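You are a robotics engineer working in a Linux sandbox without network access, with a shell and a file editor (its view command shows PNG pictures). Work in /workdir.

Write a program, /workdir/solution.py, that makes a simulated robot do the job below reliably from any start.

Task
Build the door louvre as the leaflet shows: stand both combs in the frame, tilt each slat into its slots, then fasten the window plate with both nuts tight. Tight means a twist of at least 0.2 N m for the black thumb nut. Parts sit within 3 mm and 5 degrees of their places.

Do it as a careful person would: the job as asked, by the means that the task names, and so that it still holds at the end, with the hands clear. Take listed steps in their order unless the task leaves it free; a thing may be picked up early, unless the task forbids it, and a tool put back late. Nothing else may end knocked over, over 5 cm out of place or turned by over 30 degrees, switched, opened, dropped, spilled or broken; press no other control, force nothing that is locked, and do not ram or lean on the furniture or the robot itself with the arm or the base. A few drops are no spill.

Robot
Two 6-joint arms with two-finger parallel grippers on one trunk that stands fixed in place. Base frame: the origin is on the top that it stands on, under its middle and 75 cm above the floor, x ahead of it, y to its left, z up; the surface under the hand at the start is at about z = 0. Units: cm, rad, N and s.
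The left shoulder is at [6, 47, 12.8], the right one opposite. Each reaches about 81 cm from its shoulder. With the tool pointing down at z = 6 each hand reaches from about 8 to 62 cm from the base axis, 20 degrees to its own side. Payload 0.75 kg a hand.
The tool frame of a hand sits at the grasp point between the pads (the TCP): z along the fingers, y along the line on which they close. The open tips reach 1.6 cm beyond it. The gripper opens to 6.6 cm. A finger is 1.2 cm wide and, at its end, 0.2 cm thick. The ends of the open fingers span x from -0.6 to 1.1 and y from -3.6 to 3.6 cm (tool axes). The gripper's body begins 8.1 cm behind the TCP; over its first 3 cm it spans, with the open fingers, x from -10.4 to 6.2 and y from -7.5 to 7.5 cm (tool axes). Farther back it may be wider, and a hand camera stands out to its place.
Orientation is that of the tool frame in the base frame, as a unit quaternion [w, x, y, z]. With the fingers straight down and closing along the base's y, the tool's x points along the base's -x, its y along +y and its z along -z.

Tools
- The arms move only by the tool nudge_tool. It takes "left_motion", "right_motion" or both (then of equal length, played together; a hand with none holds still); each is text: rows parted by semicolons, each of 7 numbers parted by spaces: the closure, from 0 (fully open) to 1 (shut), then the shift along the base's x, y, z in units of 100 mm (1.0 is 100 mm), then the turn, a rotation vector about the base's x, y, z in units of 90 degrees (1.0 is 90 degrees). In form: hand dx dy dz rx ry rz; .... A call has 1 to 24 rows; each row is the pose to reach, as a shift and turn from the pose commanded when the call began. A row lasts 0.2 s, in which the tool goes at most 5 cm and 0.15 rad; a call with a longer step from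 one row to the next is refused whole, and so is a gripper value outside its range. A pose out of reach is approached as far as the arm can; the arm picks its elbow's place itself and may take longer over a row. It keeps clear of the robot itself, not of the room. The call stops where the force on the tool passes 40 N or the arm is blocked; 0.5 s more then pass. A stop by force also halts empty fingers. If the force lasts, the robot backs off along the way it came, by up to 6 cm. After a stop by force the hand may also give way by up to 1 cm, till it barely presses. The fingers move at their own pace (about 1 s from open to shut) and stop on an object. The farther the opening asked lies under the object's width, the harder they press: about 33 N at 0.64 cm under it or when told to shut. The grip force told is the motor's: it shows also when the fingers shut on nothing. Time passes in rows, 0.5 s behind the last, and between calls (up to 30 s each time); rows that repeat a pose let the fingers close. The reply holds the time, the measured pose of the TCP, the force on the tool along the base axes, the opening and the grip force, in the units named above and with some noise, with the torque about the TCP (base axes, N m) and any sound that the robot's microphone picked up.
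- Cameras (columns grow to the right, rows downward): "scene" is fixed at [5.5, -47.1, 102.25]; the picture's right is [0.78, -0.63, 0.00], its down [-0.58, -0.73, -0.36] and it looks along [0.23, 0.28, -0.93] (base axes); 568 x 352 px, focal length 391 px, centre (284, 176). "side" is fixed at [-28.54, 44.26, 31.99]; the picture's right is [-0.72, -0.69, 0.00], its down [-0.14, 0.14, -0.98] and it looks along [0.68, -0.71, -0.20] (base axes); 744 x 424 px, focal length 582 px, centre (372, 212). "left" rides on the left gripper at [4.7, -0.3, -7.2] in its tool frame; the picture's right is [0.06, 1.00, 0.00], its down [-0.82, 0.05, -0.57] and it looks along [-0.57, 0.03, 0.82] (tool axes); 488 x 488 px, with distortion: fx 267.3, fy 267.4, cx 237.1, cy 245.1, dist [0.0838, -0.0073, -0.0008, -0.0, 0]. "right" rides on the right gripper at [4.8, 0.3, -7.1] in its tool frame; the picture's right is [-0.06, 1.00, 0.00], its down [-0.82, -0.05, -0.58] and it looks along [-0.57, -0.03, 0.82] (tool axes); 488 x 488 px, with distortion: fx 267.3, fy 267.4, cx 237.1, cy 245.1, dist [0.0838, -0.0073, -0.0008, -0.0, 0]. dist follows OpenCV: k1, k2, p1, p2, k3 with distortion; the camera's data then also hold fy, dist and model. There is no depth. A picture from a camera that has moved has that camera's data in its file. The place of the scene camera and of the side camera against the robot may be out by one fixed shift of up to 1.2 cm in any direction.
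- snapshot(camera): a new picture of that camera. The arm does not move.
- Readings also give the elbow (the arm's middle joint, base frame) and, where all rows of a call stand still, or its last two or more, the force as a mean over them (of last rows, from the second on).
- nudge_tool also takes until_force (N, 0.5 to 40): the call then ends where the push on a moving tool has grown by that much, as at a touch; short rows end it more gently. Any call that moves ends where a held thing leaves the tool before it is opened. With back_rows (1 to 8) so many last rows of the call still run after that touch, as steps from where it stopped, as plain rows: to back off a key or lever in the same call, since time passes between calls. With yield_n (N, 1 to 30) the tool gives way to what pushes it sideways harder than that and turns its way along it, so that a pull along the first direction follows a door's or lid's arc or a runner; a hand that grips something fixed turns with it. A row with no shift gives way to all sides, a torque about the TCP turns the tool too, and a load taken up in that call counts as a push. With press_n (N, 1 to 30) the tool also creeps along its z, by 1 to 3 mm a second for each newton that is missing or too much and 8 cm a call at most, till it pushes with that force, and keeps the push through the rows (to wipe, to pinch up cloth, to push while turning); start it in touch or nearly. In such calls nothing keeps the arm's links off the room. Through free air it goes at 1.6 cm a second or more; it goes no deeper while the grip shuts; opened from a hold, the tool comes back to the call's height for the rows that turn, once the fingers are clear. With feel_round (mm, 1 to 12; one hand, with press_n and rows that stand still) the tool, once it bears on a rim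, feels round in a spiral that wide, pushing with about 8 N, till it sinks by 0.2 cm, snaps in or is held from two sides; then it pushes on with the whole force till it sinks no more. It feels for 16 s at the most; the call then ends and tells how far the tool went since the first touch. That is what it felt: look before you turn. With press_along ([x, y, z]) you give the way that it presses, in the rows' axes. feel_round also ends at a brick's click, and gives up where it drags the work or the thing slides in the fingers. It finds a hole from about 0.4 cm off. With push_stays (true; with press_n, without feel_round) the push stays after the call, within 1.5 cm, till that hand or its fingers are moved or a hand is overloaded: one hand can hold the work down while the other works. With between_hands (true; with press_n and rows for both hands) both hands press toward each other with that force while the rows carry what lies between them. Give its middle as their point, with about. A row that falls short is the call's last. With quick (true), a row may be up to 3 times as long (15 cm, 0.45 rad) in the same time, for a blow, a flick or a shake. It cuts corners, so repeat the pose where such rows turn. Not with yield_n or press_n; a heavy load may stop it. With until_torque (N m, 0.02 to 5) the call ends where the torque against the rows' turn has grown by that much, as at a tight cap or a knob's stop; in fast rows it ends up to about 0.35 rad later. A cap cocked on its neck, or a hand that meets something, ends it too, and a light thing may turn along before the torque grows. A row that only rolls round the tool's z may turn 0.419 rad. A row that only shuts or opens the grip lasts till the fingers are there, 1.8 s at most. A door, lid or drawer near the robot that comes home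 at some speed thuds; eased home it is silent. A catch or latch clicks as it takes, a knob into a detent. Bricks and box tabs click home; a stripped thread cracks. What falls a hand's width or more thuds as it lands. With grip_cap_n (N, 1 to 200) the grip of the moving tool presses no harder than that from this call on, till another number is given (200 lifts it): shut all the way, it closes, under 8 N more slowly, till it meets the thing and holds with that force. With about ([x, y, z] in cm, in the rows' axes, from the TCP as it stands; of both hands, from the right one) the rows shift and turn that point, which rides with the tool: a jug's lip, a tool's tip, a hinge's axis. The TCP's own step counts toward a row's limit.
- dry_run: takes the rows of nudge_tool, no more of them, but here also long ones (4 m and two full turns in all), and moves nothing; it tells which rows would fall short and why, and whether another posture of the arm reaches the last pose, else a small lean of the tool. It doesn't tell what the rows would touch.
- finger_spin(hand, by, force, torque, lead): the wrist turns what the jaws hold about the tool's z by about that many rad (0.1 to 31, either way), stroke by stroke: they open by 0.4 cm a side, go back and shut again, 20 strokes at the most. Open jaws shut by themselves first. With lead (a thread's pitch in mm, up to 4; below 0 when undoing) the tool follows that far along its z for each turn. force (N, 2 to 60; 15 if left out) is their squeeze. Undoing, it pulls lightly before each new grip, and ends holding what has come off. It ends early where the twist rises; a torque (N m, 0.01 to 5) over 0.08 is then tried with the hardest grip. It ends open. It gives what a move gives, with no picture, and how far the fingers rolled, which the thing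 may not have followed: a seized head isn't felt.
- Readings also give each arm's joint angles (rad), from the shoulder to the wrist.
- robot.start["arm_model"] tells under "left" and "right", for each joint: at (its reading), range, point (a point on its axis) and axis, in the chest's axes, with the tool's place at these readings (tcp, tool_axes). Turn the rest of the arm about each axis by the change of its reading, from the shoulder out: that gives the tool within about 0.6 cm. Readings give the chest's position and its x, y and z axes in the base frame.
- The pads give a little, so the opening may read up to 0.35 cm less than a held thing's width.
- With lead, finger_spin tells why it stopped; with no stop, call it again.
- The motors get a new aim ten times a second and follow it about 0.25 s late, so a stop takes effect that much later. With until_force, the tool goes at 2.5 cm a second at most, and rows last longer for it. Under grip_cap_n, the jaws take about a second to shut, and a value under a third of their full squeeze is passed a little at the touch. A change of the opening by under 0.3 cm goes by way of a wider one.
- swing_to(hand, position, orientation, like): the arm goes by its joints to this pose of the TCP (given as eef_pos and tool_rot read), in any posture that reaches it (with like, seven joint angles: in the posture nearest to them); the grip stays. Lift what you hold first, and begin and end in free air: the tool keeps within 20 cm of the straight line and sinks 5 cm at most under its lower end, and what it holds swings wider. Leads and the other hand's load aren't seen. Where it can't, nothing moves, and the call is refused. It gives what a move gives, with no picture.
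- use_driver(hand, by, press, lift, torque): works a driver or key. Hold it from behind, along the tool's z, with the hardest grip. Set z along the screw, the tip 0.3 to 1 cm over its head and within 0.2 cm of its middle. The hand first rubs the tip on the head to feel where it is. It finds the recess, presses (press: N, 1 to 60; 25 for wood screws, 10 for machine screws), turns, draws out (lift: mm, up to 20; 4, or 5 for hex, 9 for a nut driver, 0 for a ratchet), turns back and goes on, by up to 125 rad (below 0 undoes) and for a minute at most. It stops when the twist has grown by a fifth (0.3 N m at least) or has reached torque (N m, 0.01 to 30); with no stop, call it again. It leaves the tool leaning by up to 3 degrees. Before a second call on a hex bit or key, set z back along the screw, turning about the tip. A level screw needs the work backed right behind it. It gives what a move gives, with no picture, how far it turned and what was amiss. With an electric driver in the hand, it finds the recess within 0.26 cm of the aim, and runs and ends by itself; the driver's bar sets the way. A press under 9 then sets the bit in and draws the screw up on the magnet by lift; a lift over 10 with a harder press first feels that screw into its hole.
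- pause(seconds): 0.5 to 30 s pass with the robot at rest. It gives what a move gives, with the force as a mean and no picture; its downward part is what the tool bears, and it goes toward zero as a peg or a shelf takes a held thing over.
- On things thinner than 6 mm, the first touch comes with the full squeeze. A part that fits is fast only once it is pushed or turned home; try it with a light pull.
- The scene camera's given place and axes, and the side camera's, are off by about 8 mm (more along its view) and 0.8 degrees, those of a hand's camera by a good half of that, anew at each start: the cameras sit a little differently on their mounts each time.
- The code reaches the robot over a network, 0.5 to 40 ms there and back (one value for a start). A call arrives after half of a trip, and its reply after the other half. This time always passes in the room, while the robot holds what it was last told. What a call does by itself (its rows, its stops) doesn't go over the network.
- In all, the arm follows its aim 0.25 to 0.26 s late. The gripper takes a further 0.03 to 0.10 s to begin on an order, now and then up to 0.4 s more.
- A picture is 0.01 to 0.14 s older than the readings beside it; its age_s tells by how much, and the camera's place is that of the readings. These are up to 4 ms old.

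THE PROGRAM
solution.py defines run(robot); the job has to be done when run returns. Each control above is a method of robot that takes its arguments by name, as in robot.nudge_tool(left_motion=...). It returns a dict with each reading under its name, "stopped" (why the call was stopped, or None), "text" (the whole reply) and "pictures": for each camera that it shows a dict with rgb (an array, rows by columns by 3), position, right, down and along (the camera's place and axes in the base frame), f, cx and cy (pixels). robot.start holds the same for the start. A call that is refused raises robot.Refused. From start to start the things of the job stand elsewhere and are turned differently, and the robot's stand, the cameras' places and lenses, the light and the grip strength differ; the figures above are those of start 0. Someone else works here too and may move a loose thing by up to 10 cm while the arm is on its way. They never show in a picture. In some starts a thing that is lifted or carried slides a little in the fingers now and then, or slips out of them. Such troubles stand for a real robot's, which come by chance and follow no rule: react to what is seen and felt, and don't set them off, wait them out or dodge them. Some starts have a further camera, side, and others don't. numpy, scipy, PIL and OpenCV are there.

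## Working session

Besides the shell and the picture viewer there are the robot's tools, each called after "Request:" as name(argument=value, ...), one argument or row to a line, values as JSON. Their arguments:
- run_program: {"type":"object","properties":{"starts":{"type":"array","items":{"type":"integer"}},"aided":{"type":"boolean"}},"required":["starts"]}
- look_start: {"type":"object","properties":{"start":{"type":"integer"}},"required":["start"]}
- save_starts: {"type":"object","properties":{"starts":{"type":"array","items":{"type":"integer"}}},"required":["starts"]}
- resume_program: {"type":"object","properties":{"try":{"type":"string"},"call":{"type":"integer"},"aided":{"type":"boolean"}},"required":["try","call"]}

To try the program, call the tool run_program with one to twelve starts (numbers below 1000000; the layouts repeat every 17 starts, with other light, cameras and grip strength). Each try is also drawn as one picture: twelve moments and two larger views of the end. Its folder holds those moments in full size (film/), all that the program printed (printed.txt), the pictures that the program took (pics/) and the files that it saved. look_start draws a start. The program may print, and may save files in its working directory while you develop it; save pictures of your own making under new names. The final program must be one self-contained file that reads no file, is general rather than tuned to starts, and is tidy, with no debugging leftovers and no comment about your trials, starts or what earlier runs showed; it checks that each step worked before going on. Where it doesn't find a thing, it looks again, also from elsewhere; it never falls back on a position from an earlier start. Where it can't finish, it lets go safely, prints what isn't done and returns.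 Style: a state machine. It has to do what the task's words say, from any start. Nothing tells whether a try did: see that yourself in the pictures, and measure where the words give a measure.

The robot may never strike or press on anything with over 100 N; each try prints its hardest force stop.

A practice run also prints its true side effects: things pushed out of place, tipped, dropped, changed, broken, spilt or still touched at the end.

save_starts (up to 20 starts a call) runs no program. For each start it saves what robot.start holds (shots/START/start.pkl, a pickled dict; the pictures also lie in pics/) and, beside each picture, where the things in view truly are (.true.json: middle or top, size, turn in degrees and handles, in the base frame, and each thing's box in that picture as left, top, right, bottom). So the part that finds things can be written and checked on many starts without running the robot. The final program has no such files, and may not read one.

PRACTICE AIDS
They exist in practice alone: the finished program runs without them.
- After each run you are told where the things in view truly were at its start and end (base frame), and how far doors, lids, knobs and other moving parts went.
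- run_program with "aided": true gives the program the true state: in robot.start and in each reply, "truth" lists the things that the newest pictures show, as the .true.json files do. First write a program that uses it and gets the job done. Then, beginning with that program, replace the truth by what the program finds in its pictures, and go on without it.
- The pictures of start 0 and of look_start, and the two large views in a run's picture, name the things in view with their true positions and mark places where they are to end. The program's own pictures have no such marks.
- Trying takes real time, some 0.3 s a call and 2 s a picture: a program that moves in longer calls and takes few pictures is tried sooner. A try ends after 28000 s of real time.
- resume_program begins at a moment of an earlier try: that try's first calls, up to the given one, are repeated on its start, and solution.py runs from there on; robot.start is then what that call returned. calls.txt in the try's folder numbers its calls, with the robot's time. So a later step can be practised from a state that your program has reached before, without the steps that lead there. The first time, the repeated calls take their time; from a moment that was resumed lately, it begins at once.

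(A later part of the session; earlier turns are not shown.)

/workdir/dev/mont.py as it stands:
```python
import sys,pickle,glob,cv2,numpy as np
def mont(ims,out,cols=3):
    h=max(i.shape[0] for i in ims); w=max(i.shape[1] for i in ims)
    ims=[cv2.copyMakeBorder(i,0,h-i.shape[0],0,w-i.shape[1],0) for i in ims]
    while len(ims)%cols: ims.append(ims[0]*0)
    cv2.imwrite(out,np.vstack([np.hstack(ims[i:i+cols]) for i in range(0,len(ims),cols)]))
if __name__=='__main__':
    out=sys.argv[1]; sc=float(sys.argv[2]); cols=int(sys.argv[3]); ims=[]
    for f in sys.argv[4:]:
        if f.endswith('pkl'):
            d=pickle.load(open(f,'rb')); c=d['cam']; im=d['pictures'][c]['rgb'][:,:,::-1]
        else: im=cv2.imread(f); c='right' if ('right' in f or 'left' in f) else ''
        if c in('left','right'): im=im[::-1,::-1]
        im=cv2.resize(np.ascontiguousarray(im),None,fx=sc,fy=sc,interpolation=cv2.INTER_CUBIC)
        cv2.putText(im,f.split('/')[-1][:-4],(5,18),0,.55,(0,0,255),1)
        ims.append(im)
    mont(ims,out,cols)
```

```bash
cd /workdir; cat src/60_job.py
```

```text
# ---------------------------------------------------------------------------------------------
# The job
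# ---------------------------------------------------------------------------------------------

class Job:
    """The state machine. Each state does one thing, checks it and returns the next state.

    locate > survey > choose > [search] > pick > ... > check > done > choose ... > finish
        comb, slat: [relay] > hand_over > gauge > stand or slot > slide_home
        plate:      lay
        nut:        [set_down > pick] > thread > tighten > check > regrip > tighten ...
    A state that fails raises Trouble, which leads to recover, and in the end to give_up.
    """

    PATIENCE, TORQUE = 10, 0.35

    def __init__(self, robot):
        self.robot, self.body = robot, Body(robot)
        self.left, self.right = self.body.arms
        self.bench = Bench(robot, self.body)
        self.steps = ([(COMB, seat) for seat in COMB_SEATS] + [(SLAT, seat) for seat in SLAT_SEATS]
                      + [(PLATE, PLATE_SEAT)] + [(NUT, seat) for seat in NUT_SEATS])
        self.part, self.lost_at, self.mistakes = None, None, []
        self.setbacks, self.rounds, self.tight = 0, 0, False

    def run(self, state):
        while state and self.setbacks < self.PATIENCE + 3:
            try:
                state = state()
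            except (Trouble, self.robot.Refused) as trouble:
                print("Setback in %s: %s" % (state.__name__, trouble))
                self.setbacks += 1
                remedy = getattr(trouble, "remedy", None) or self.recover
                state = remedy if self.setbacks < self.PATIENCE else self.give_up
        left = [NAMES[shape] for shape, _ in self.steps]
        print("Not done: " + ", ".join("%d x %s" % (left.count(name), name) for name in dict.fromkeys(left))
              if left else "The louvre is built and both nuts are tight.")

    # What the states share -----------------------------------------------------------------

    @property
    def seat(self):
        return self.bench.frame.pose @ self.steps[0][1]

    @property
    def blade(self):
        return BLADES[self.part.shape]

    @staticmethod
    def best(options, lack):
        """The cheapest of (cost, ...) options."""
        option = min(options, key=lambda option: option[0], default=None)
        if option is None:
            raise Trouble(lack)
        return option[1:]

    def swing(self, path, pose):
        return path.swing(pose, self.bench.terrain())

    def aside(self, arm, y):
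        """The path that takes an arm clear of work at this y."""
        y = max(20, y + 26) if arm is self.left else min(-30, y - 26)
        return self.swing(arm.path().fingers(arm.OPEN), shift(27, y, 18) @ DOWN)

    def go(self, arm, pose):
        """Takes one arm to the pose and the other out of its way."""
        path = arm.path() if arm.load else arm.path().fingers(arm.OPEN)
        self.body.move(self.swing(path, pose), self.aside(self.body.other(arm), pose[1, 3]))

    def squeeze(self, arm, width):
        self.body.grip(arm, 0)
        if not self.holds(arm, width):
            raise Trouble("the fingers did not close on the part")
        self.part.give_to(arm)

    @staticmethod
    def holds(arm, width):
        return max(width - 0.45, 0.03) < arm.width < width + 0.2

    def sight(self, view, cov, share=0.7):
        """Measures how the part sits in the fingers."""
        if not self.bench.update(view, self.part, cov, share, 20):
            raise Trouble("the part does not show in the fingers")

    def flip_for(self, nominal):
        """The flip of the held part in which its grip is most like the nominal one."""
        return max(FLIPS[self.part.shape], key=lambda flip: np.trace((self.part.grip @ flip @ nominal)[:3, :3]))

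    def lose(self, how):
        """Forgets where the part is, so that it will be searched for."""
        self.part.give_to(None)
        self.lost_at, self.part.pose = self.part.pose[:3, 3], None
        return Trouble(how)

    # States: finding things ----------------------------------------------------------------

    def locate(self):
        """Finds the kitting board; if need be with the hands out of the way, or from the side."""
        pictures = self.robot.start["pictures"]
        view = View(pictures["scene"])
        if self.setbacks:
            self.body.move(*(self.swing(arm.path(), shift(30, y, 26) @ DOWN) for arm, y in zip(self.body.arms, (50, -72))))
            view = self.bench.picture("side" if "side" in pictures and self.setbacks % 3 == 0 else "scene")
        board = find_board(view)
        if board is None:
            raise Trouble("the kitting board does not show")
        self.bench.lay_out(board)
        return self.survey

    def survey(self):
        """Calibrates both arms on a round of looks at the board."""
        bench, arms = self.bench, self.body.arms
        mounted, looks = dict.fromkeys(arms, False), dict.fromkeys(arms, 0)
        for arm in arms:
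            arm.calibration = Calibration(arm.linkage, arm.calibration.nominal_mount)
        for poses in (None, (shift(-6, 32, 12), shift(0, -2, 14) @ rx(-30)),
                      (shift(-9, 25, 14) @ rx(-45), shift(-2, -6, 14) @ rx(35)),
                      (shift(-6, 36, 14) @ rz(-40), shift(0, 0, 14) @ rz(-90))):
            if poses:
                self.body.move(*(self.swing(arm.path(), bench.board.pose @ pose @ DOWN) for arm, pose in zip(arms, poses)))
            for arm in arms:
                view = bench.picture(arm.side)
                mounted[arm] = mounted[arm] or bench.learn_mount(arm, view)
                looks[arm] += bench.look(arm, view).calibrated
        if min(looks.values()) < 2:
            raise Trouble("the hand cameras do not show the kit where the fixed camera does")
        self.setbacks = 0
        return self.choose

    def choose(self):
        """Takes up the leaflet's next step, with the nearest part that suits it."""
        if not self.steps:
            return self.finish
        loose = [part for part in self.bench.parts if part.shape is self.steps[0][0] and part.seat is None]
        self.part = min(loose, key=lambda part: np.inf if part.pose is None else np.linalg.norm(gap(part.pose, self.seat)[:3]))
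        self.lost_at = carry(self.bench.board.pose, (-15, 8, 0))
        return self.search if self.part.pose is None else self.pick

    def viewpoints(self, spot):
        """The ways for a hand's camera to look down on a spot, as (cost, arm, pose)."""
        terrain, hand = self.bench.terrain(), hand_points(Arm.OPEN)
        for arm, yaw, lean in itertools.product(self.body.arms, (0, -35, 35), (15, 0, -15, -30, -45)):
            pose = shift(*spot[:2], 2) @ rz(yaw + 15 * ((self.setbacks + 1) % 3 - 1)) @ ry(lean) @ DOWN @ shift(z=-16)
            if arm.margin(pose) > 0.05 and terrain.clearance(carry(pose, hand)) > 2:
                yield (arm is self.left) + abs(yaw) / 50 + abs(lean) / 40 - 4 * min(arm.margin(pose), 0.3), arm, pose

    def find(self, view, near=None):
        """Takes the part to be the one that the picture shows, and notes the other nut if that shows too."""
        found = [pose for pose in Finder(self.bench, view, self.part).find()
                 if all(np.linalg.norm(pose[:3, 3] - mistake) > 1.5 for mistake in self.mistakes)]
        if not found:
            return False
        self.part.pose = min(found, key=lambda pose: near is not None and np.linalg.norm(pose[:3, 3] - near) > 2.5)
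        for other in self.bench.parts:
            if other.shape is self.part.shape is NUT and other.pose is None:
                other.pose = next((pose for pose in found if np.linalg.norm(gap(pose, self.part.pose)[:3]) > 2), None)
        self.part.on_rest = False
        return True

    def search(self):
        """Looks for the part where it was last, then farther and farther from there."""
        spots = carry(self.bench.board.pose, list(itertools.product((-19, -4, 11), range(-44, 45, 22), (0,))))
        for spot in [self.lost_at, *sorted(spots, key=lambda spot: np.linalg.norm(spot - self.lost_at))]:
            options = list(self.viewpoints(spot))
            if options:
                arm, pose = self.best(options, "")
                self.go(arm, pose)
                if self.find(self.bench.look(arm)):
                    return self.pick
        self.mistakes, self.setbacks = [], self.setbacks + 1
        raise Trouble("the %s is nowhere to be seen" % NAMES[self.part.shape])

    # States: taking a part and putting it down ---------------------------------------------

    def picks(self):
        """The ways to take the part as it lies, as (cost, arm, pose)."""
        shape, terrain = self.part.shape, self.bench.terrain(self.part, spare=0.2)
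        hand = hand_points(WIDTHS[shape] + 1.2)
        for arm in self.body.arms:
            for cost, grip in pick_grips(shape, arm.side):
                pose = self.part.pose @ grip
                room = terrain.clearance(carry(pose, hand)) - 0.3 * (shape is NUT) if pose[2, 2] < -0.5 else 0
                if room > 0:
                    depth = min(DEPTHS[shape], room + 0.1)
                    pose = pose @ shift(z=depth)
                    margin = arm.margin(pose, pose @ shift(z=-6), shift(z=2) @ pose @ shift(z=-4))
                    if margin > 0:
                        yield cost - depth - 4 * min(margin, 0.2) - 0.05 * margin + 0.05 * pose[0, 0], arm, pose

    def pick(self):
        """Looks at the part from close by and, once it lies as expected, takes it."""
        part, bench = self.part, self.bench
        for _ in range(4):
            if part.shape is NUT and np.linalg.norm(gap(part.pose, self.seat)[:2]) < 0.6:
                return self.check
            arm, pose = self.best(self.picks(), "no hand can take the part as it lies")
            self.go(arm, pose @ shift(z=-6))
            before, view = part.pose, bench.look(arm)
            if not (part.on_rest and bench.update(view, part, spread((0.3, 0.3, 0.03), (0.3, 0.3, 3)), 0.8)
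                    or self.find(view, before[:3, 3])
                    or part.shape is not NUT and bench.update(view, part, spread(0.2, 1.5), 0.8)):
                self.mistakes.append(before[:3, 3])
                raise self.lose("the part is not where it was")
            if part.shape is NUT:
                part.pose = part.pose @ turn(EZ * rotvec(inv(part.pose) @ before)[2])
            else:
                part.pose = max((part.pose @ flip for flip in (HALF_TURNS if part.shape is not COMB else [shift()])),
                                key=lambda pose: np.trace((inv(before) @ pose)[:3, :3]))
            if np.linalg.norm(gap(before, part.pose) * (1, 1, 1, 7, 7, 7)) < 1:
                break
        pose, width = part.pose @ inv(before) @ pose, WIDTHS[part.shape]
        path = arm.path().fingers(width + 1.3).line(pose @ shift(z=-2.5))
        if part.shape is NUT:
            self.body.approach(path, pose, pose[:3, 2], 0.15)
        else:
            self.body.push(path.line(pose, 1.0))
        self.squeeze(arm, width)
        self.body.move(arm.path().by(2 * EZ, 1.0).back(4, 2.0))
        return self.carry_on

    def carry_on(self):
        """Goes on according to which hand holds the part, and how."""
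        part, arm = self.part, self.part.holder
        if part.shape is NUT:
            return self.thread if arm is self.right and part.grip[2, 2] < -0.99 else self.set_down
        if part.shape is PLATE:
            return self.lay
        if arm is self.left:
            return self.hand_over
        return self.show if self.holds(arm, self.blade.thickness) else self.relay

    def resting_places(self):
        """The ways to put the held part down on a free, level spot, as (cost, pose of the tool)."""
        part, arm = self.part, self.part.holder
        terrain, points = self.bench.terrain(spare=0.3), carry(part.grip, part.shape.table[:, :3])
        radius = np.abs(part.shape.table[:, :2]).max() + 1.7
        ring = np.c_[np.vstack([disc(0, 0, radius * size) for size in (0.3, 0.65, 1)]), np.zeros(48)]
        for spot in carry(self.bench.board.pose, list(itertools.product(range(-20, 8, 3), range(-36, 45, 4), (0,)))):
            heights = terrain.under(spot + ring)
            reach = self.right.margin(shift(*spot[:2], 4) @ DOWN)
            if part.shape is NUT and (np.ptp(heights) > 0.1 or reach < 0.2):
                continue
            for yaw, lean in itertools.product(range(-180, 180, 45), range(-40, 51, 10) if part.shape is NUT else (0,)):
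                pose = rz(yaw) @ ry(lean) @ DOWN
                pose = shift(*(spot - (pose @ part.grip)[:3, 3])) @ pose
                pose = shift(z=-terrain.clearance(carry(pose, points))) @ pose
                tilt = np.arccos(np.clip((pose @ part.grip)[2, 2], -1, 1)) * (part.shape is NUT)
                lift = max(0, 0.1 - terrain.clearance(carry(pose, hand_points(arm.width + 1))))
                if lift < 0.8:
                    yield (tilt + lift + 0.3 * np.ptp(heights) + 0.003 * np.linalg.norm(gap(pose, arm.pose) * (1, 1, 1, 5, 5, 5)),
                           shift(z=lift) @ pose)

    def put_down(self):
        arm = self.part.holder
        options = sorted(self.resting_places(), key=lambda option: option[0])
        pose = next((pose for _, pose in options if arm.margin(pose, shift(z=5) @ pose) > 0.1), None)
        if pose is None:
            raise Trouble("there is no place to put the part down")
        self.go(arm, shift(z=5) @ pose)
        self.body.push(arm.path().line(shift(z=1) @ pose).line(pose, 0.3))
        self.part.give_to(None)
        self.body.grip(arm, arm.width + 1.0)
        self.body.push(arm.path().back(4))

    def set_down(self):
        """Puts down a part that is held the wrong way, a nut upright and within the right hand's reach."""
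        self.put_down()
        self.lost_at, self.part.pose = self.part.pose[:3, 3], None
        self.rounds += 1
        if self.rounds > 3:
            raise Trouble("the part keeps lying the wrong way")
        return self.search

    # States: combs and slats ---------------------------------------------------------------

    def stations(self, flip, grips):
        """Where between the hands to hold the blade on edge, for the hands to have these grips."""
        terrain = self.bench.terrain(spare=0.5)
        for x, y, z, yaw in itertools.product((24, 27, 30), (-15, -12, -9), (13.5, 15.5), (0, -12, 12, -24, 24)):
            pose = shift(x, y, z) @ rz(yaw) @ rx(90)
            tools = [(arm, pose @ grip) for arm, grip in grips]
            margin = min(arm.margin(tool, tool @ shift(z=-6)) for arm, tool in tools)
            room = min(terrain.clearance(carry(tool, hand_points(5))) for _, tool in tools)
            yield (-min(margin, 0.3) - 0.2 * min(room, 1.0) + 0.002 * abs(yaw)
                   + 0.004 * np.linalg.norm(pose[:3, 3] - (27, -12, 13.5)), pose @ inv(flip))

    def meet(self, taker, flip, grip, width, *later):
        """Holds the blade out to the other hand, which stops short of this grip."""
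        part, giver = self.part, self.part.holder
        place, = self.best(self.stations(flip, [(giver, inv(part.grip @ flip)), (taker, grip), *later]), "")
        self.body.move(self.swing(giver.path(), place @ inv(part.grip)),
                       self.swing(taker.path().fingers(width + 1.8), place @ flip @ grip @ shift(z=-6.5)))

    def pass_on(self, taker, flip, grip, width, *later):
        """The other hand takes the held blade with this grip."""
        part, giver = self.part, self.part.holder
        self.meet(taker, flip, grip, width, *later)
        if giver.width > 1:
            self.sight(self.bench.look(giver), spread((0.7, 0.1, 0.4), (4, 7, 2)))
        self.bench.update(self.bench.look(taker), part, spread(0.1, 0.5))
        pose = part.pose @ flip @ grip
        self.body.approach(taker.path().line(pose @ shift(z=-3), 2.0), pose, pose[:3, 2], 0.25)
        self.squeeze(taker, width)
        self.body.grip(giver, giver.width + 1.7)
        self.body.move(giver.path().back(2.5, 1.25).fingers(giver.OPEN).back(3 if giver is self.left else 6, 2.0))

    def relay(self):
        """The left hand takes the blade by its edges."""
        flip = self.flip_for(DOWN if self.right.width > 1 else self.blade.pinched)
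        self.pass_on(self.left, flip, self.blade.held, WIDTHS[self.part.shape], (self.right, self.blade.pinched))
        return self.hand_over

    def hand_over(self):
        """The right hand pinches the blade."""
        self.pass_on(self.right, self.flip_for(self.blade.held), self.blade.pinched, self.blade.thickness)
        return self.gauge

    def show(self):
        """Brings the pinched blade before the left camera again."""
        self.meet(self.left, self.flip_for(self.blade.pinched), self.blade.held, self.left.OPEN)
        return self.gauge

    def level_in_pinch(self):
        """Between the pads a blade can only lie in their middle plane."""
        grip = self.part.grip
        normal = EY * np.sign(grip[1, 2])
        self.part.grip = axes(grip[:3, 0] * (1, 0, 1), grip[:3, 1] * (1, 0, 1), normal, grip[:3, 3] * (1, 0, 1))

    def gauge(self):
        """The left camera measures how the blade sits in the pinch."""
        self.sight(self.bench.look(self.left), spread((0.5, 0.5, 0.2), (2, 2, 6)))
        self.level_in_pinch()
        nominal = self.blade.pinched
        off = gap(nominal @ shift(*TIP), inv(self.part.grip @ self.flip_for(nominal)) @ shift(*TIP))
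        if abs(off[0]) > 0.8 or abs(off[1]) > 0.35 + 0.5 * (self.part.shape is COMB) or abs(off[5]) > 10 * DEG:
            raise Trouble("the part sits askew in the pinch", self.relay)
        return self.stand if self.part.shape is COMB else self.slot

    def tool_for(self, offset):
        """The right tool's pose with the blade at this offset from its seat."""
        if self.part.shape is COMB:
            return self.seat @ offset @ inv(self.part.grip)
        pinched = inv(self.part.grip @ self.flip_for(self.blade.pinched))
        flip = max(HALF_TURNS[:2], key=lambda flip: self.right.margin(self.seat @ flip @ pinched))
        return self.seat @ offset @ flip @ pinched

    def back_out(self, how):
        self.body.push(self.right.path().line(self.tool_for(shift(y=self.blade.entry + 2)), 0.7))
        return Trouble(how)

    def take_aim(self):
        """The right camera sees the frame, and the pinched blade edge on."""
        view = self.bench.follow_frame(self.bench.look(self.right))
        self.bench.update(view, self.part, spread((0.02, 0.02, 0.06), (0.2, 0.4, 0.1)), 0.5, 15)
        return 0.12 * ((self.setbacks + 1) % 3 - 1)

    def stand(self):
        """Starts the comb in its grooves: the left end first and against its back, then the right end."""
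        part, arm, body, bench, entry = self.part, self.right, self.body, self.bench, self.blade.entry
        corner = shift(-COMB_HALF[0], -COMB_HALF[1])

        def tool(along, out, aside, tilt):
            return self.tool_for(shift(along, out, aside) @ corner @ rz(tilt) @ inv(corner))

        def watch():
            seen = bench.update(bench.look(self.left), part, spread((0.2, 0.3, 0.1), (0.5, 0.5, 3)))
            self.level_in_pinch()
            return seen

        lookout = shift(*self.seat[:2, 3] - (7.75, -21), 8.2) @ rz(-45) @ ry(-25) @ DOWN
        body.move(self.swing(arm.path(), tool(0, entry + 4, 0, 0)).line(tool(0.2, entry + 1.3, 0, 2.5)),
                  self.swing(self.left.path().by(6 * EY, 3.0), lookout))
        watch()
        aside = self.take_aim()
        body.approach(arm.path(), tool(0.2, entry + 0.3, aside, 2.5), -EZ, 0.12)
        body.push(arm.path().line(tool(0.2, entry - 0.8, aside, 2.5), 0.3).line(tool(-0.15, entry - 0.8, aside, 2.5), 0.12)
                  .wait().line(tool(-0.12, entry - 0.85, aside, 1.2), 0.1).line(tool(-0.1, entry - 0.9, aside, 0), 0.1)
                  .line(tool(0, entry - 1.3, 0, 0), 0.2))
        seen, off = watch(), untwist(inv(self.seat) @ part.pose)
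        if not seen or off[1] > entry - 0.8 or abs(off[5]) > 1.5 * DEG:
            raise self.back_out("the comb caught on the frame")
        return self.slide_home

    def slot(self):
        """Starts the slat in its slots."""
        arm, body, entry, way = self.right, self.body, self.blade.entry, -self.seat[:3, 1]
        body.move(self.swing(arm.path(), self.tool_for(shift(y=entry + 4))).line(self.tool_for(shift(y=entry + 1.3))),
                  self.aside(self.left, self.seat[1, 3] + 15))
        aside = self.take_aim()
        body.approach(arm.path(), self.tool_for(shift(0, entry + 0.3, aside)), way, 0.15)
        if body.push(arm.path().line(self.tool_for(shift(0, entry - 1.6, aside)), 0.4)) @ way < -0.5:
            raise self.back_out("the slat caught on the combs")
        return self.slide_home

    def slide_home(self):
        """Slides the blade down as far as the fingers have room, and lets go."""
        part, arm, body, way = self.part, self.right, self.body, -self.seat[:3, 1]
        short = -0.15 if part.shape is COMB else 0.8 if self.steps[0][1] is SLAT_SEATS[0] else 0.25
        if body.push(arm.path().line(self.tool_for(shift(y=short)), 0.5), until_force=14) @ way < -0.5:
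            raise self.back_out("the part did not slide home")
        part.give_to(None)
        body.grip(arm, self.blade.thickness + 0.55)
        body.push(arm.path().by(-3.5 * way, 1.0).by(-2 * way, 2.0))
        return self.check

    def repinch(self):
        """Pinches a blade that stands short of its seat."""
        arm, blade = self.right, self.blade
        pose = max((self.part.pose @ flip @ blade.pinched for flip in HALF_TURNS[:2]), key=arm.margin)
        self.go(arm, pose @ shift(z=-5))
        self.body.approach(arm.path().fingers(blade.thickness + 0.7).wait(4), pose @ shift(z=-1.3), pose[:3, 2], 0.15)
        self.body.push(arm.path().line(pose, 0.4))
        self.squeeze(arm, blade.thickness)
        self.level_in_pinch()
        return self.slide_home

    # States: the plate and the nuts --------------------------------------------------------

    def settle(self, seated, top, bottom):
        """Lowers the held part over the studs' tops, feeling round; gives how high above its seat it stays."""
        arm = self.right
        self.body.approach(arm.path(), shift(z=top + 0.3) @ seated, -EZ, 0.15)
        path = arm.path().line(shift(z=top - 0.15) @ seated, 0.25)
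        for row in range(22):
            path.to(shift(*(0.04 + 0.012 * row) * rz(45 * row)[:2, 0], top - 0.15 - 0.005 * row) @ seated)
        self.body.push(path)
        self.body.push(arm.path().line(shift(z=bottom) @ seated, 0.25))
        return arm.miss(seated)[2]

    def lay(self):
        """Lays the plate over the studs."""
        part, arm = self.part, self.right
        part.grip = part.grip @ self.flip_for(BAR_GRIP)
        for height, cov in ((6, spread((0.5, 0.1, 0.3), (2, 5, 1))), (2.6, spread((0.1, 0.1, 0.15), (1, 1.5, 0.5)))):
            self.go(arm, shift(z=height) @ self.seat @ inv(part.grip))
            self.sight(self.bench.follow_frame(self.bench.look(arm)), cov)
        if self.settle(self.seat @ inv(part.grip), 1.25, 0) > 0.42:
            self.body.push(arm.path().by(3 * EZ, 0.7))
            raise Trouble("the plate did not go over the studs")
        part.give_to(None)
        self.body.grip(arm, WIDTHS[PLATE] + 1.0)
        self.body.push(arm.path().by(3 * EZ, 1.0))
        return self.check

    def thread(self):
        """Puts the nut on its stud, down to where the thread begins."""
        part, arm = self.part, self.right

        def seated():
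            return shift(*self.seat[:3, 3]) @ DOWN @ shift(*-part.grip[:3, 3])

        self.go(arm, shift(z=3) @ seated())
        view = self.bench.follow_frame(self.bench.look(arm))
        if not self.bench.update(view, part, spread(0.2, (3, 3, 0.01)), 0.55, 18) or part.grip[2, 2] > -0.99:
            raise Trouble("the nut sits askew in the fingers", self.set_down)
        if self.settle(seated(), 1.1, THREADED - 0.2) > THREADED + 0.27:
            self.body.push(arm.path().by(2.5 * EZ, 0.7))
            raise Trouble("the nut did not go over the stud")
        part.give_to(None)
        self.rounds, self.tight = 0, False
        return self.tighten

    def regrip(self):
        """Centres the fingers on the nut again."""
        arm, pose = self.right, self.part.pose @ wheel_grip(0.5)
        pose = shift(*self.seat[:2, 3], pose[2, 3]) @ DOWN
        self.body.approach(self.swing(arm.path().fingers(WIDTHS[NUT] + 1.0), pose @ shift(z=-2.5)), pose, -EZ, 0.15)
        self.body.grip(arm, 0)
        if not self.holds(arm, WIDTHS[NUT]):
            raise Trouble("the fingers did not close on the nut")
        return self.tighten

    def tighten(self):
        """Runs the nut down for one round of strokes; one that was tight too high up is eased first."""
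        arm = self.right
        if self.tight:
            self.body.spin(arm, -2 * np.pi)
        self.tight = self.body.spin(arm, 31, torque=self.TORQUE)
        self.body.push(arm.path().fingers(max(arm.width, WIDTHS[NUT] + 1.0)).wait(3).by(3 * EZ, 1.0))
        self.rounds += 1
        if self.rounds > 7:
            raise Trouble("the nut does not come tight", self.check)
        return self.check

    # States: checking, recovering and ending -----------------------------------------------

    def check(self):
        """Looks whether the part is in its seat, or on the way there; if need be from a second side."""
        part, arm, bench, shape = self.part, self.right, self.bench, self.part.shape
        for back, aside in ((5, 4 * (shape is SLAT)), (8, 9)):
            self.go(arm, shift(*self.seat[:2, 3] - (back, aside), 16) @ DOWN)
            view = bench.follow_frame(bench.look(arm))
            fits = [bench.measure(view, part, cov, self.seat @ offset) for offset, cov in near_seat(shape)]
            fit = max(fits, key=lambda fit: fit.share * (fit.matched.sum() >= 25))
            if fit.good(0.65, 25):
                break
        else:
            part.pose = self.seat
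            raise self.lose("the part is not in its seat")
        part.pose, off = fit.pose, untwist(inv(self.seat) @ fit.pose)
        if shape is NUT:
            if not self.tight:
                return self.regrip
            home = off[2] < 0.15
        else:
            home = np.linalg.norm(off[:3]) < 0.25 and np.linalg.norm(off[3:]) < 3 * DEG
        if not home:
            raise Trouble("the part is short of its seat", {NUT: self.regrip, PLATE: self.pick}.get(shape, self.repinch))
        return self.done

    def done(self):
        self.part.pose = self.seat
        self.part.seat = self.steps.pop(0)[1]
        self.setbacks, self.rounds, self.tight, self.mistakes = 0, 0, False, []
        return self.choose

    def free_hands(self):
        """Notes whether the part is still held, and draws back the hands that do not hold it."""
        part = self.part
        if part and part.holder and part.holder.width <= 0.03:
            part.give_to(None)
        for arm in self.body.arms:
            if not arm.load and arm.width < arm.OPEN - 0.3:
                self.body.grip(arm, arm.width + 0.7 if arm.opening < 0.1 else arm.width)
                self.body.push(arm.path().back(5))

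    def recover(self):
        """Takes stock after a setback and picks the state to go on with."""
        part, was_held = self.part, self.part and self.part.holder
        self.free_hands()
        if part is None:
            return self.locate
        if part.holder:
            widths = (WIDTHS[part.shape], self.blade.thickness) if part.shape in BLADES else (WIDTHS[part.shape],)
            sound = any(self.holds(part.holder, width) for width in widths) and self.setbacks % 5
            return self.carry_on if sound else self.set_down
        if part.pose is None:
            return self.search
        if np.linalg.norm(gap(part.pose, self.seat)[:3]) < 4:
            return self.check
        if was_held or self.setbacks > 1:
            self.lose("")
            return self.search
        part.on_rest = False
        return self.pick

    def give_up(self):
        """Puts down what is held."""
        self.free_hands()
        if self.part and self.part.holder:
            self.put_down()
        return self.finish

    def finish(self):
        """Takes both hands clear of the work."""
        self.body.move(self.aside(self.left, 0), self.aside(self.right, -24))


def run(robot):
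    job = Job(robot)
    job.run(job.locate)
```

```bash
cd /workdir; cat dev/e7.py; ls runs; cat runs/014*/printed.txt | cut -c1-400 | head -60; cat dev/fake.py dev/s1.py dev/lib.py
```

```text
def run(robot):
    body=Body(robot); rng=np.random.default_rng(1); out=[]; T=Terrain([],0)
    print(robot.start['arm_model']['right']['range'])
    while len(out)<500:
        arm=body.right if len(out)%5 else body.left
        sgn=1 if arm is body.right else -1
        if rng.random()<.5: p=np.array([6,-47*sgn,0])+rz(sgn*rng.uniform(-10,80))[:3,0]*rng.uniform(11,22)
        else: p=np.array([rng.uniform(8,24),rng.uniform(-14,14),0])
        p[2]=rng.choice([2.5,3,8,14]); a=rng.uniform(0,6.28)
        pose=shift(*p)@turn(np.array([np.cos(a),np.sin(a),0])*rng.uniform(0,55)*DEG)@rz(rng.uniform(-170,170))@DOWN
        if arm.margin(pose,pose@shift(z=-6))<0.02: continue
        path=arm.path().swing(pose@shift(z=-6),T).line(pose,1.0)
        idx=np.r_[np.unique(np.linspace(0,len(path)-7,18).round().astype(int)),np.arange(len(path)-6,len(path))]
        J=[path[i][0] for i in idx]
        try: r=robot.dry_run(**{arm.side+'_motion':';'.join(Body.row(arm,arm.linkage.forward(j),6.6) for j in J)})
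        except robot.Refused as e: print('REF',e); out.append(None); continue
        if len(out)<8: print({k:v for k,v in r.items() if k!='pictures'})
        out.append((arm.side,np.array(J),r['text']))
    pickle.dump(out,open('probe.pkl','wb'))
002_start2
003_start0
004_start0
005_start14
005_start8
006_start0
007_start1
007_start4
007_start9
008_start0
008_start3
009_start0
010_start0
011_start3
012_start0
012_start13
013_start1
013_start12
013_start13
013_start8
014_start2
[[-3.05433, 3.05433], [-1.81514, 1.22173], [0.0, 0.0], [0.03491, 3.10669], [-3.05433, 3.05433], [-1.8326, 2.19911], [-3.05433, 3.05433]]
{'stopped': None, 'text': 'every row is in reach', 'every row is in reach': ''}
{'stopped': None, 'text': 'every row is in reach', 'every row is in reach': ''}
{'stopped': None, 'text': 'every row is in reach', 'every row is in reach': ''}
{'stopped': None, 'text': 'every row is in reach', 'every row is in reach': ''}
{'stopped': None, 'text': 'every row is in reach', 'every row is in reach': ''}
{'stopped': None, 'text': 'left hand would fall short: row 15, 16, 17, 18, 19, 20, 21, 22, 23, 24 (row 15: joint 6 at its end (1 is at the shoulder); short by 0.7 cm and 1.658 rad; no clear posture reaches the last pose from here; it does with the tool turned by [-0.017, 0.227, 0.14] rad about the base axes)', 'left hand would fall short': 'row 15, 16, 17, 18, 19, 20, 21, 22, 23, 24 (row 15: joint
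{'stopped': None, 'text': "right hand would fall short: row 12, 13, 14, 15, 16, 17, 18, 19, 20, 21, 22 (row 12: the arm would meet the robot's body; short by 0.5 cm and 0.035 rad; no clear posture reaches the last pose from here)", 'right hand would fall short': "row 12, 13, 14, 15, 16, 17, 18, 19, 20, 21, 22 (row 12: the arm would meet the robot's body; short by 0.5 cm and 0.035 rad; no clear pos
{'stopped': None, 'text': 'every row is in reach', 'every row is in reach': ''}
from lib import *
class Fake:
    """perfect kinematics, logs clearances"""
    Refused=RuntimeError
    def __init__(s,n=0):
        s.start=pickle.load(open('/workdir/shots/%d/start.pkl'%n,'rb')); s.r={k:v for k,v in s.start.items() if k!='pictures'}; s.t=0; s.n=0; s.cmd={}; s.log=True
    def put(s,side,P):
        s.cmd[side]=P; x,y,z,w=Rotation.from_matrix(P[:3,:3]).as_quat(); s.r[side+'_eef_pos']=P[:3,3]; s.r[side+'_tool_rot']=[w,x,y,z]
    def swing_to(s,hand,position,orientation,like):
        w,x,y,z=orientation; s.put(hand,shift(*position)@turn(Rotation.from_quat([x,y,z,w]).as_rotvec())); return s.r
    def nudge_tool(s,**kw):
        s.n+=1; job=s.job; rows={a:np.array([r.split() for r in kw[a.side+'_motion'].split(';')],float) for a in job.body.arms if a.side+'_motion' in kw}
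        n=len(next(iter(rows.values()))); s.t+=.2*n+.5; c0=dict(s.cmd); T=job.bench.terrain(*([job.part] if job.part else []),spare=0.0); lo={a.side[0]:9 for a in rows}; mg=dict(lo); ap=99
        for i in range(n):
            for a,r in rows.items():
                P=moved(c0[a.side],r[i,1:]*np.repeat([10,np.pi/2],3)); s.put(a.side,P); w=6.6*(1-r[i,0])
                if w<.01: w=s.width(a)
                s.r[a.side+'_gripper_width']=w; a.width=w
                lo[a.side[0]]=min(lo[a.side[0]],T.clearance(carry(P,a.points()))); mg[a.side[0]]=min(mg[a.side[0]],a.linkage.margin(a.linkage.backward(P)))
            ap=min(ap,cdist(*[carry(s.cmd[a.side],a.points()) for a in job.body.arms]).min())
        if s.log: print('  %3d %5.1f rows %2d'%(s.n,s.t,n),' '.join('%s %s clr %.1f mg %.2f'%(a.side[0],np.round(s.cmd[a.side][:3,3]),lo[a.side[0]],mg[a.side[0]]) for a in rows),'apart %.1f'%ap)
        return s.r
    def width(s,a): return s.want-.1
    def __getattr__(s,k):
        return lambda **kw: s.r
def make(n=0,board=shift(36.2,-24.5,0),nuts=None):
    r=Fake(n); job=r.job=Job(r)
    class V: calibrated=True
    Bench.look=lambda s,a,v=None:V(); Bench.picture=lambda s,c:V(); Bench.learn_mount=lambda s,a,v:True; Bench.follow_frame=lambda s,v:v
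    def meas(s,v,part,cov,guess=None,tries=0):
        f=Fit(part.pose if guess is None else guess,1); f.share=1; f.matched[:]=500; return f
    Bench.measure=meas; Job.survey.__globals__['find_board']=lambda v:board
    Friction.lead=lambda s,l,w:np.zeros(6)
    nuts=nuts or [shift(17,-10,1),shift(31,-15,2.2)]
    def find(s,v,near=None):
        if s.part.pose is None: s.part.pose=getattr(s.part,'was',None) if hasattr(s.part,'was') else nuts.pop(0)
        return True
    Job.find=find; pd=Job.put_down
    def put_down(s): pd(s); s.part.was=s.part.pose; print('   put at',untwist(s.part.pose),'tilt %.0f'%np.degrees(np.arccos(min(1,s.part.pose[2,2]))))
    Job.put_down=put_down
    Fake.finger_spin=lambda s,**k:dict(s.r,stopped='torque')
    sq=Job.squeeze
    def squeeze(s,a,w,*k): r.want=w; return sq(s,a,w,*k)
    Job.squeeze=squeeze
    return r,job
def drive(r,job,st,show,stop=-1):
    t=time.time()
    while st and len(job.steps)>stop:
        r.log=len(job.steps) in show
        if r.log or st==job.pick: print(st.__name__,len(job.steps),'%.0f'%r.t,'cpu %.0f'%(time.time()-t))
        st=st()
    return st
if __name__=='__main__':
    r,job=make(nuts=eval(sys.argv[2]) if len(sys.argv)>2 else None); drive(r,job,job.locate,eval(sys.argv[1]))
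from lib import *
import json,io
SHAPES=dict(COMB=COMB,SLAT=SLAT,PLATE=PLATE,NUT=NUT,FRAME=FRAME,BOARD=BOARD)
def thaw(f):
    class U(pickle.Unpickler):
        def persistent_load(s,k): return None if k=='robot' else globals()[k[2:]] if k[:2]=='c:' else SHAPES[k]
    return U(open(f,'rb')).load()
def views(run):
    """(bench, view) for each saved look"""
    pics={s:[] for s in 'lr'}
    for f in sorted(glob.glob('/workdir/runs/%s/pics/*_left.json'%run)+glob.glob('/workdir/runs/%s/pics/*_right.json'%run)):
        pics['l' if 'left' in f[-10:] else 'r'].append((f,json.load(open(f))))
    for f in sorted(glob.glob('/workdir/runs/%s/v*.pkl'%run)):
        def get(f=f):
            d=thaw(f); b=d['bench']; arm=b.body.left if f[-5]=='l' else b.body.right
            want=(arm.told@arm.calibration.nominal_mount)
            g,j=min(pics[f[-5]],key=lambda p:np.linalg.norm(np.array(p[1]['position'])-want[:3,3])+10*np.linalg.norm(np.array(p[1]['along'])-want[:3,2])+10*np.linalg.norm(np.array(p[1]['right'])-want[:3,0]))
            j=dict(j,rgb=cv2.imread(g[:-4]+'png')[:,:,::-1]); v=View(j); v.camera=d['camera']
            for h in b.body.arms: block_fingers(v,inv(h.pose)@v.camera,h.width)
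            return b,v
        yield os.path.basename(f)[:-4],get
if __name__=='__main__':
  ims=[]
  for run,names in (('008_start3',('v001r','v005r','v008r','v011r','v013r','v007l')),):
    for name,get in views(run):
        if name not in names: continue
        b,v=get(); K=shift(36.2,-24.5)@inv(b.board.pose); B=[]
        for i in (2,3,5,7,14):
            p=b.parts[i]; old=p.pose; p.pose=None; t=time.time(); F=Finder(b,v,p); r=F.find()
            seen=old is not None and v.shows(carry(inv(v.camera)@old,p.shape.table[:,:3])).mean()
            print(name,i,'%.1fs'%(time.time()-t),'inview %.2f'%seen,['%.2f/%.2f %s %d'%(m,sh,np.round(carry(K,P[:3,3]),1),np.degrees(np.arccos(min(1,P[2,2])))) for m,P,sh in r[:3]], None if old is None else np.round(carry(K,old[:3,3]),1)); p.pose=old
            if r: B.append((p.shape,inv(v.camera)@r[0][1]))
        ims.append(draw(v,B,sc=1,text=name))
  mont(ims,'/workdir/v/a.png',3)
import glob,pickle,time,sys,os
open('/tmp/all.py','w').write(''.join(open(_f).read() for _f in sorted(glob.glob('/workdir/src/*.py')))); exec(compile(open('/tmp/all.py').read(),'/tmp/all.py','exec'))
np.set_printoptions(linewidth=200,suppress=True,precision=2)
from mont import mont
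def load(f):
    d=pickle.load(open(f,'rb')); return View(d['pictures'][d['cam']])
def draw(v,bodies,screens=(),sc=2,flip=True,text=None,im=None):
    if im is None:
        im=cv2.resize(np.clip(v.rgb[:,:,::-1],0,255).astype(np.uint8),None,fx=sc,fy=sc,interpolation=cv2.INTER_CUBIC)
        cs,_=cv2.findContours(cv2.resize(v.blocked,None,fx=sc,fy=sc,interpolation=cv2.INTER_NEAREST),cv2.RETR_LIST,cv2.CHAIN_APPROX_NONE)
        cv2.drawContours(im,cs,-1,(200,0,200),1)
    rows=v.outline(bodies,screens) if bodies else []
    if len(rows):
        px,n,_=v.linearise(rows,np.eye(4)); off=v.edge_offsets(px,n,2)
        for p,o,r in zip(px,off,rows):
            c=(0,255,0) if abs(o)<.5+r[6] else (0,0,255)
            cv2.circle(im,tuple(np.round(((p+.5)*sc-.5)*8).astype(int)),8,c,-1,cv2.LINE_AA,3)
    if flip: im=np.ascontiguousarray(im[::-1,::-1])
    if text: cv2.putText(im,text,(5,18),0,.55,(0,255,255),1)
    return im
```

View /workdir/start0/pics/000_scene.png

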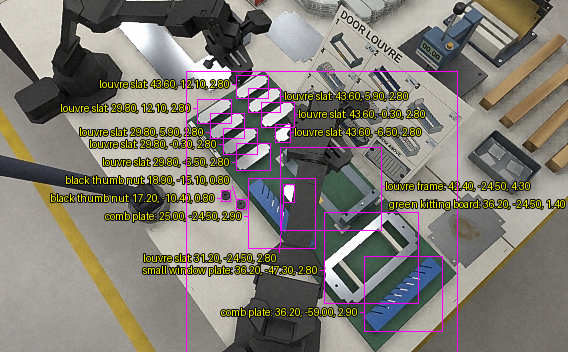

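```bash
cd /workdir; for d in runs/013*; do echo $d; grep "Setback\|TRUTH\|SAYS\|END" $d/printed.txt | cut -c1-330; done
```

```text
runs/013_start1
   TRUTH small window plate [-0.  0.  0.] 90.0 0   seen [ 0.02  0.03  0.01 -0.05  0.09  0.02]
Setback in thread: the nut did not go over the stud
   TRUTH black thumb nut [-0.1  0.   0.4] -20.0 0   seen [-0.   -0.02  0.61  0.11  0.06 -0.  ]
Setback in pick: the part is not where it was
Setback in pick: the part is not where it was
Setback in pick: the part is not where it was
Setback in search: the thumb nut is nowhere to be seen
END 129 282.9 457.9188349246979
runs/013_start12
   TRUTH small window plate [ 0.1 -5.   0. ] 90.0 0   seen [ 0.08 -0.01  0.01  0.02  0.29  0.02]
  SAYS 35 nudge_tool right hand out of reach, approached as far as the arm can: row 2 (row 2: the arm would meet the robot's body; short by 0.3 cm and 0.0 rad) | stopped= None
Setback in pick: the right hand fell short
Setback in pick: the right hand fell short
Setback in search: the right hand fell short
Setback in search: the right hand fell short
Setback in search: the right hand fell short
Setback in finish: the right hand fell short
Setback in finish: the right hand fell short
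Setback in finish: the right hand fell short
END 44 67.8 104.9572069644928
runs/013_start13
   TRUTH small window plate [0.1 0.  0. ] 90.0 0   seen [0.08 0.05 0.02 0.   0.07 0.02]
   TRUTH black thumb nut [-0.   0.   0.4] 67.0 0   seen [ 0.02 -0.03  0.46 -0.1   0.12  0.  ]
  SAYS 48 nudge_tool right hand out of reach, approached as far as the arm can: row 9 (row 9: the arm would meet the robot's body; short by 1.3 cm and 0.052 rad) | stopped= None
Setback in pick: the part is not where it was
Setback in pick: the part is not where it was
Setback in search: the right hand fell short
Setback in search: the right hand fell short
Setback in search: the right hand fell short
END 129 303.1 486.0193226337433
runs/013_start8
   TRUTH small window plate [-0.  0.  0.] 90.0 0   seen [ 0.02 -0.    0.02 -0.02 -0.02 -0.04]
   TRUTH black thumb nut [-0.1  0.   0.4] -139.0 0   seen [ 0.01 -0.01  0.51 -0.04  0.    0.  ]
  SAYS 58 nudge_tool right hand out of reach, approached as far as the arm can: row 7 (row 7: the arm would meet the robot's body; short by 0.9 cm and 0.052 rad) | stopped= None
Setback in pick: the part is not where it was
  SAYS 60 nudge_tool right hand out of reach, approached as far as the arm can: row 1 (row 1: the arm would meet the robot's body; short by 0.4 cm and 0.017 rad) | stopped= None
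Setback in search: the right hand fell short
  SAYS 61 nudge_tool right hand out of reach, approached as far as the arm can: row 1 (row 1: the arm would meet the robot's body; short by 1.8 cm and 0.14 rad) | stopped= None
Setback in search: the right hand fell short
  SAYS 62 nudge_tool right hand out of reach, approached as far as the arm can: row 1 (row 1: the arm would meet the robot's body; short by 2.2 cm and 0.14 rad) | stopped= None
Setback in search: the right hand fell short
  SAYS 63 nudge_tool right hand out of reach, approached as far as the arm can: row 1 (row 1: the arm would meet the robot's body; short by 2.2 cm and 0.14 rad) | stopped= None
Setback in search: the right hand fell short
  SAYS 64 nudge_tool right hand out of reach, approached as far as the arm can: row 1 (row 1: the arm would meet the robot's body; short by 1.8 cm and 0.14 rad) | stopped= None
Setback in finish: the right hand fell short
  SAYS 65 nudge_tool right hand out of reach, approached as far as the arm can: row 1 (row 1: the arm would meet the robot's body; short by 4.8 cm and 0.07 rad) | stopped= None
  SAYS 66 nudge_tool right hand out of reach, approached as far as the arm can: row 1 (row 1: the arm would meet the robot's body; short by 2.1 cm and 0.035 rad) | stopped= None
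Setback in finish: the right hand fell short
  SAYS 67 nudge_tool right hand out of reach, approached as far as the arm can: row 1 (row 1: the arm would meet the robot's body; short by 4.7 cm and 0.07 rad) | stopped= None
  SAYS 68 nudge_tool right hand out of reach, approached as far as the arm can: row 1 (row 1: the arm would meet the robot's body; short by 4.4 cm and 0.087 rad) | stopped= None
Setback in finish: the right hand fell short
END 68 108.4 173.75392031669617
```

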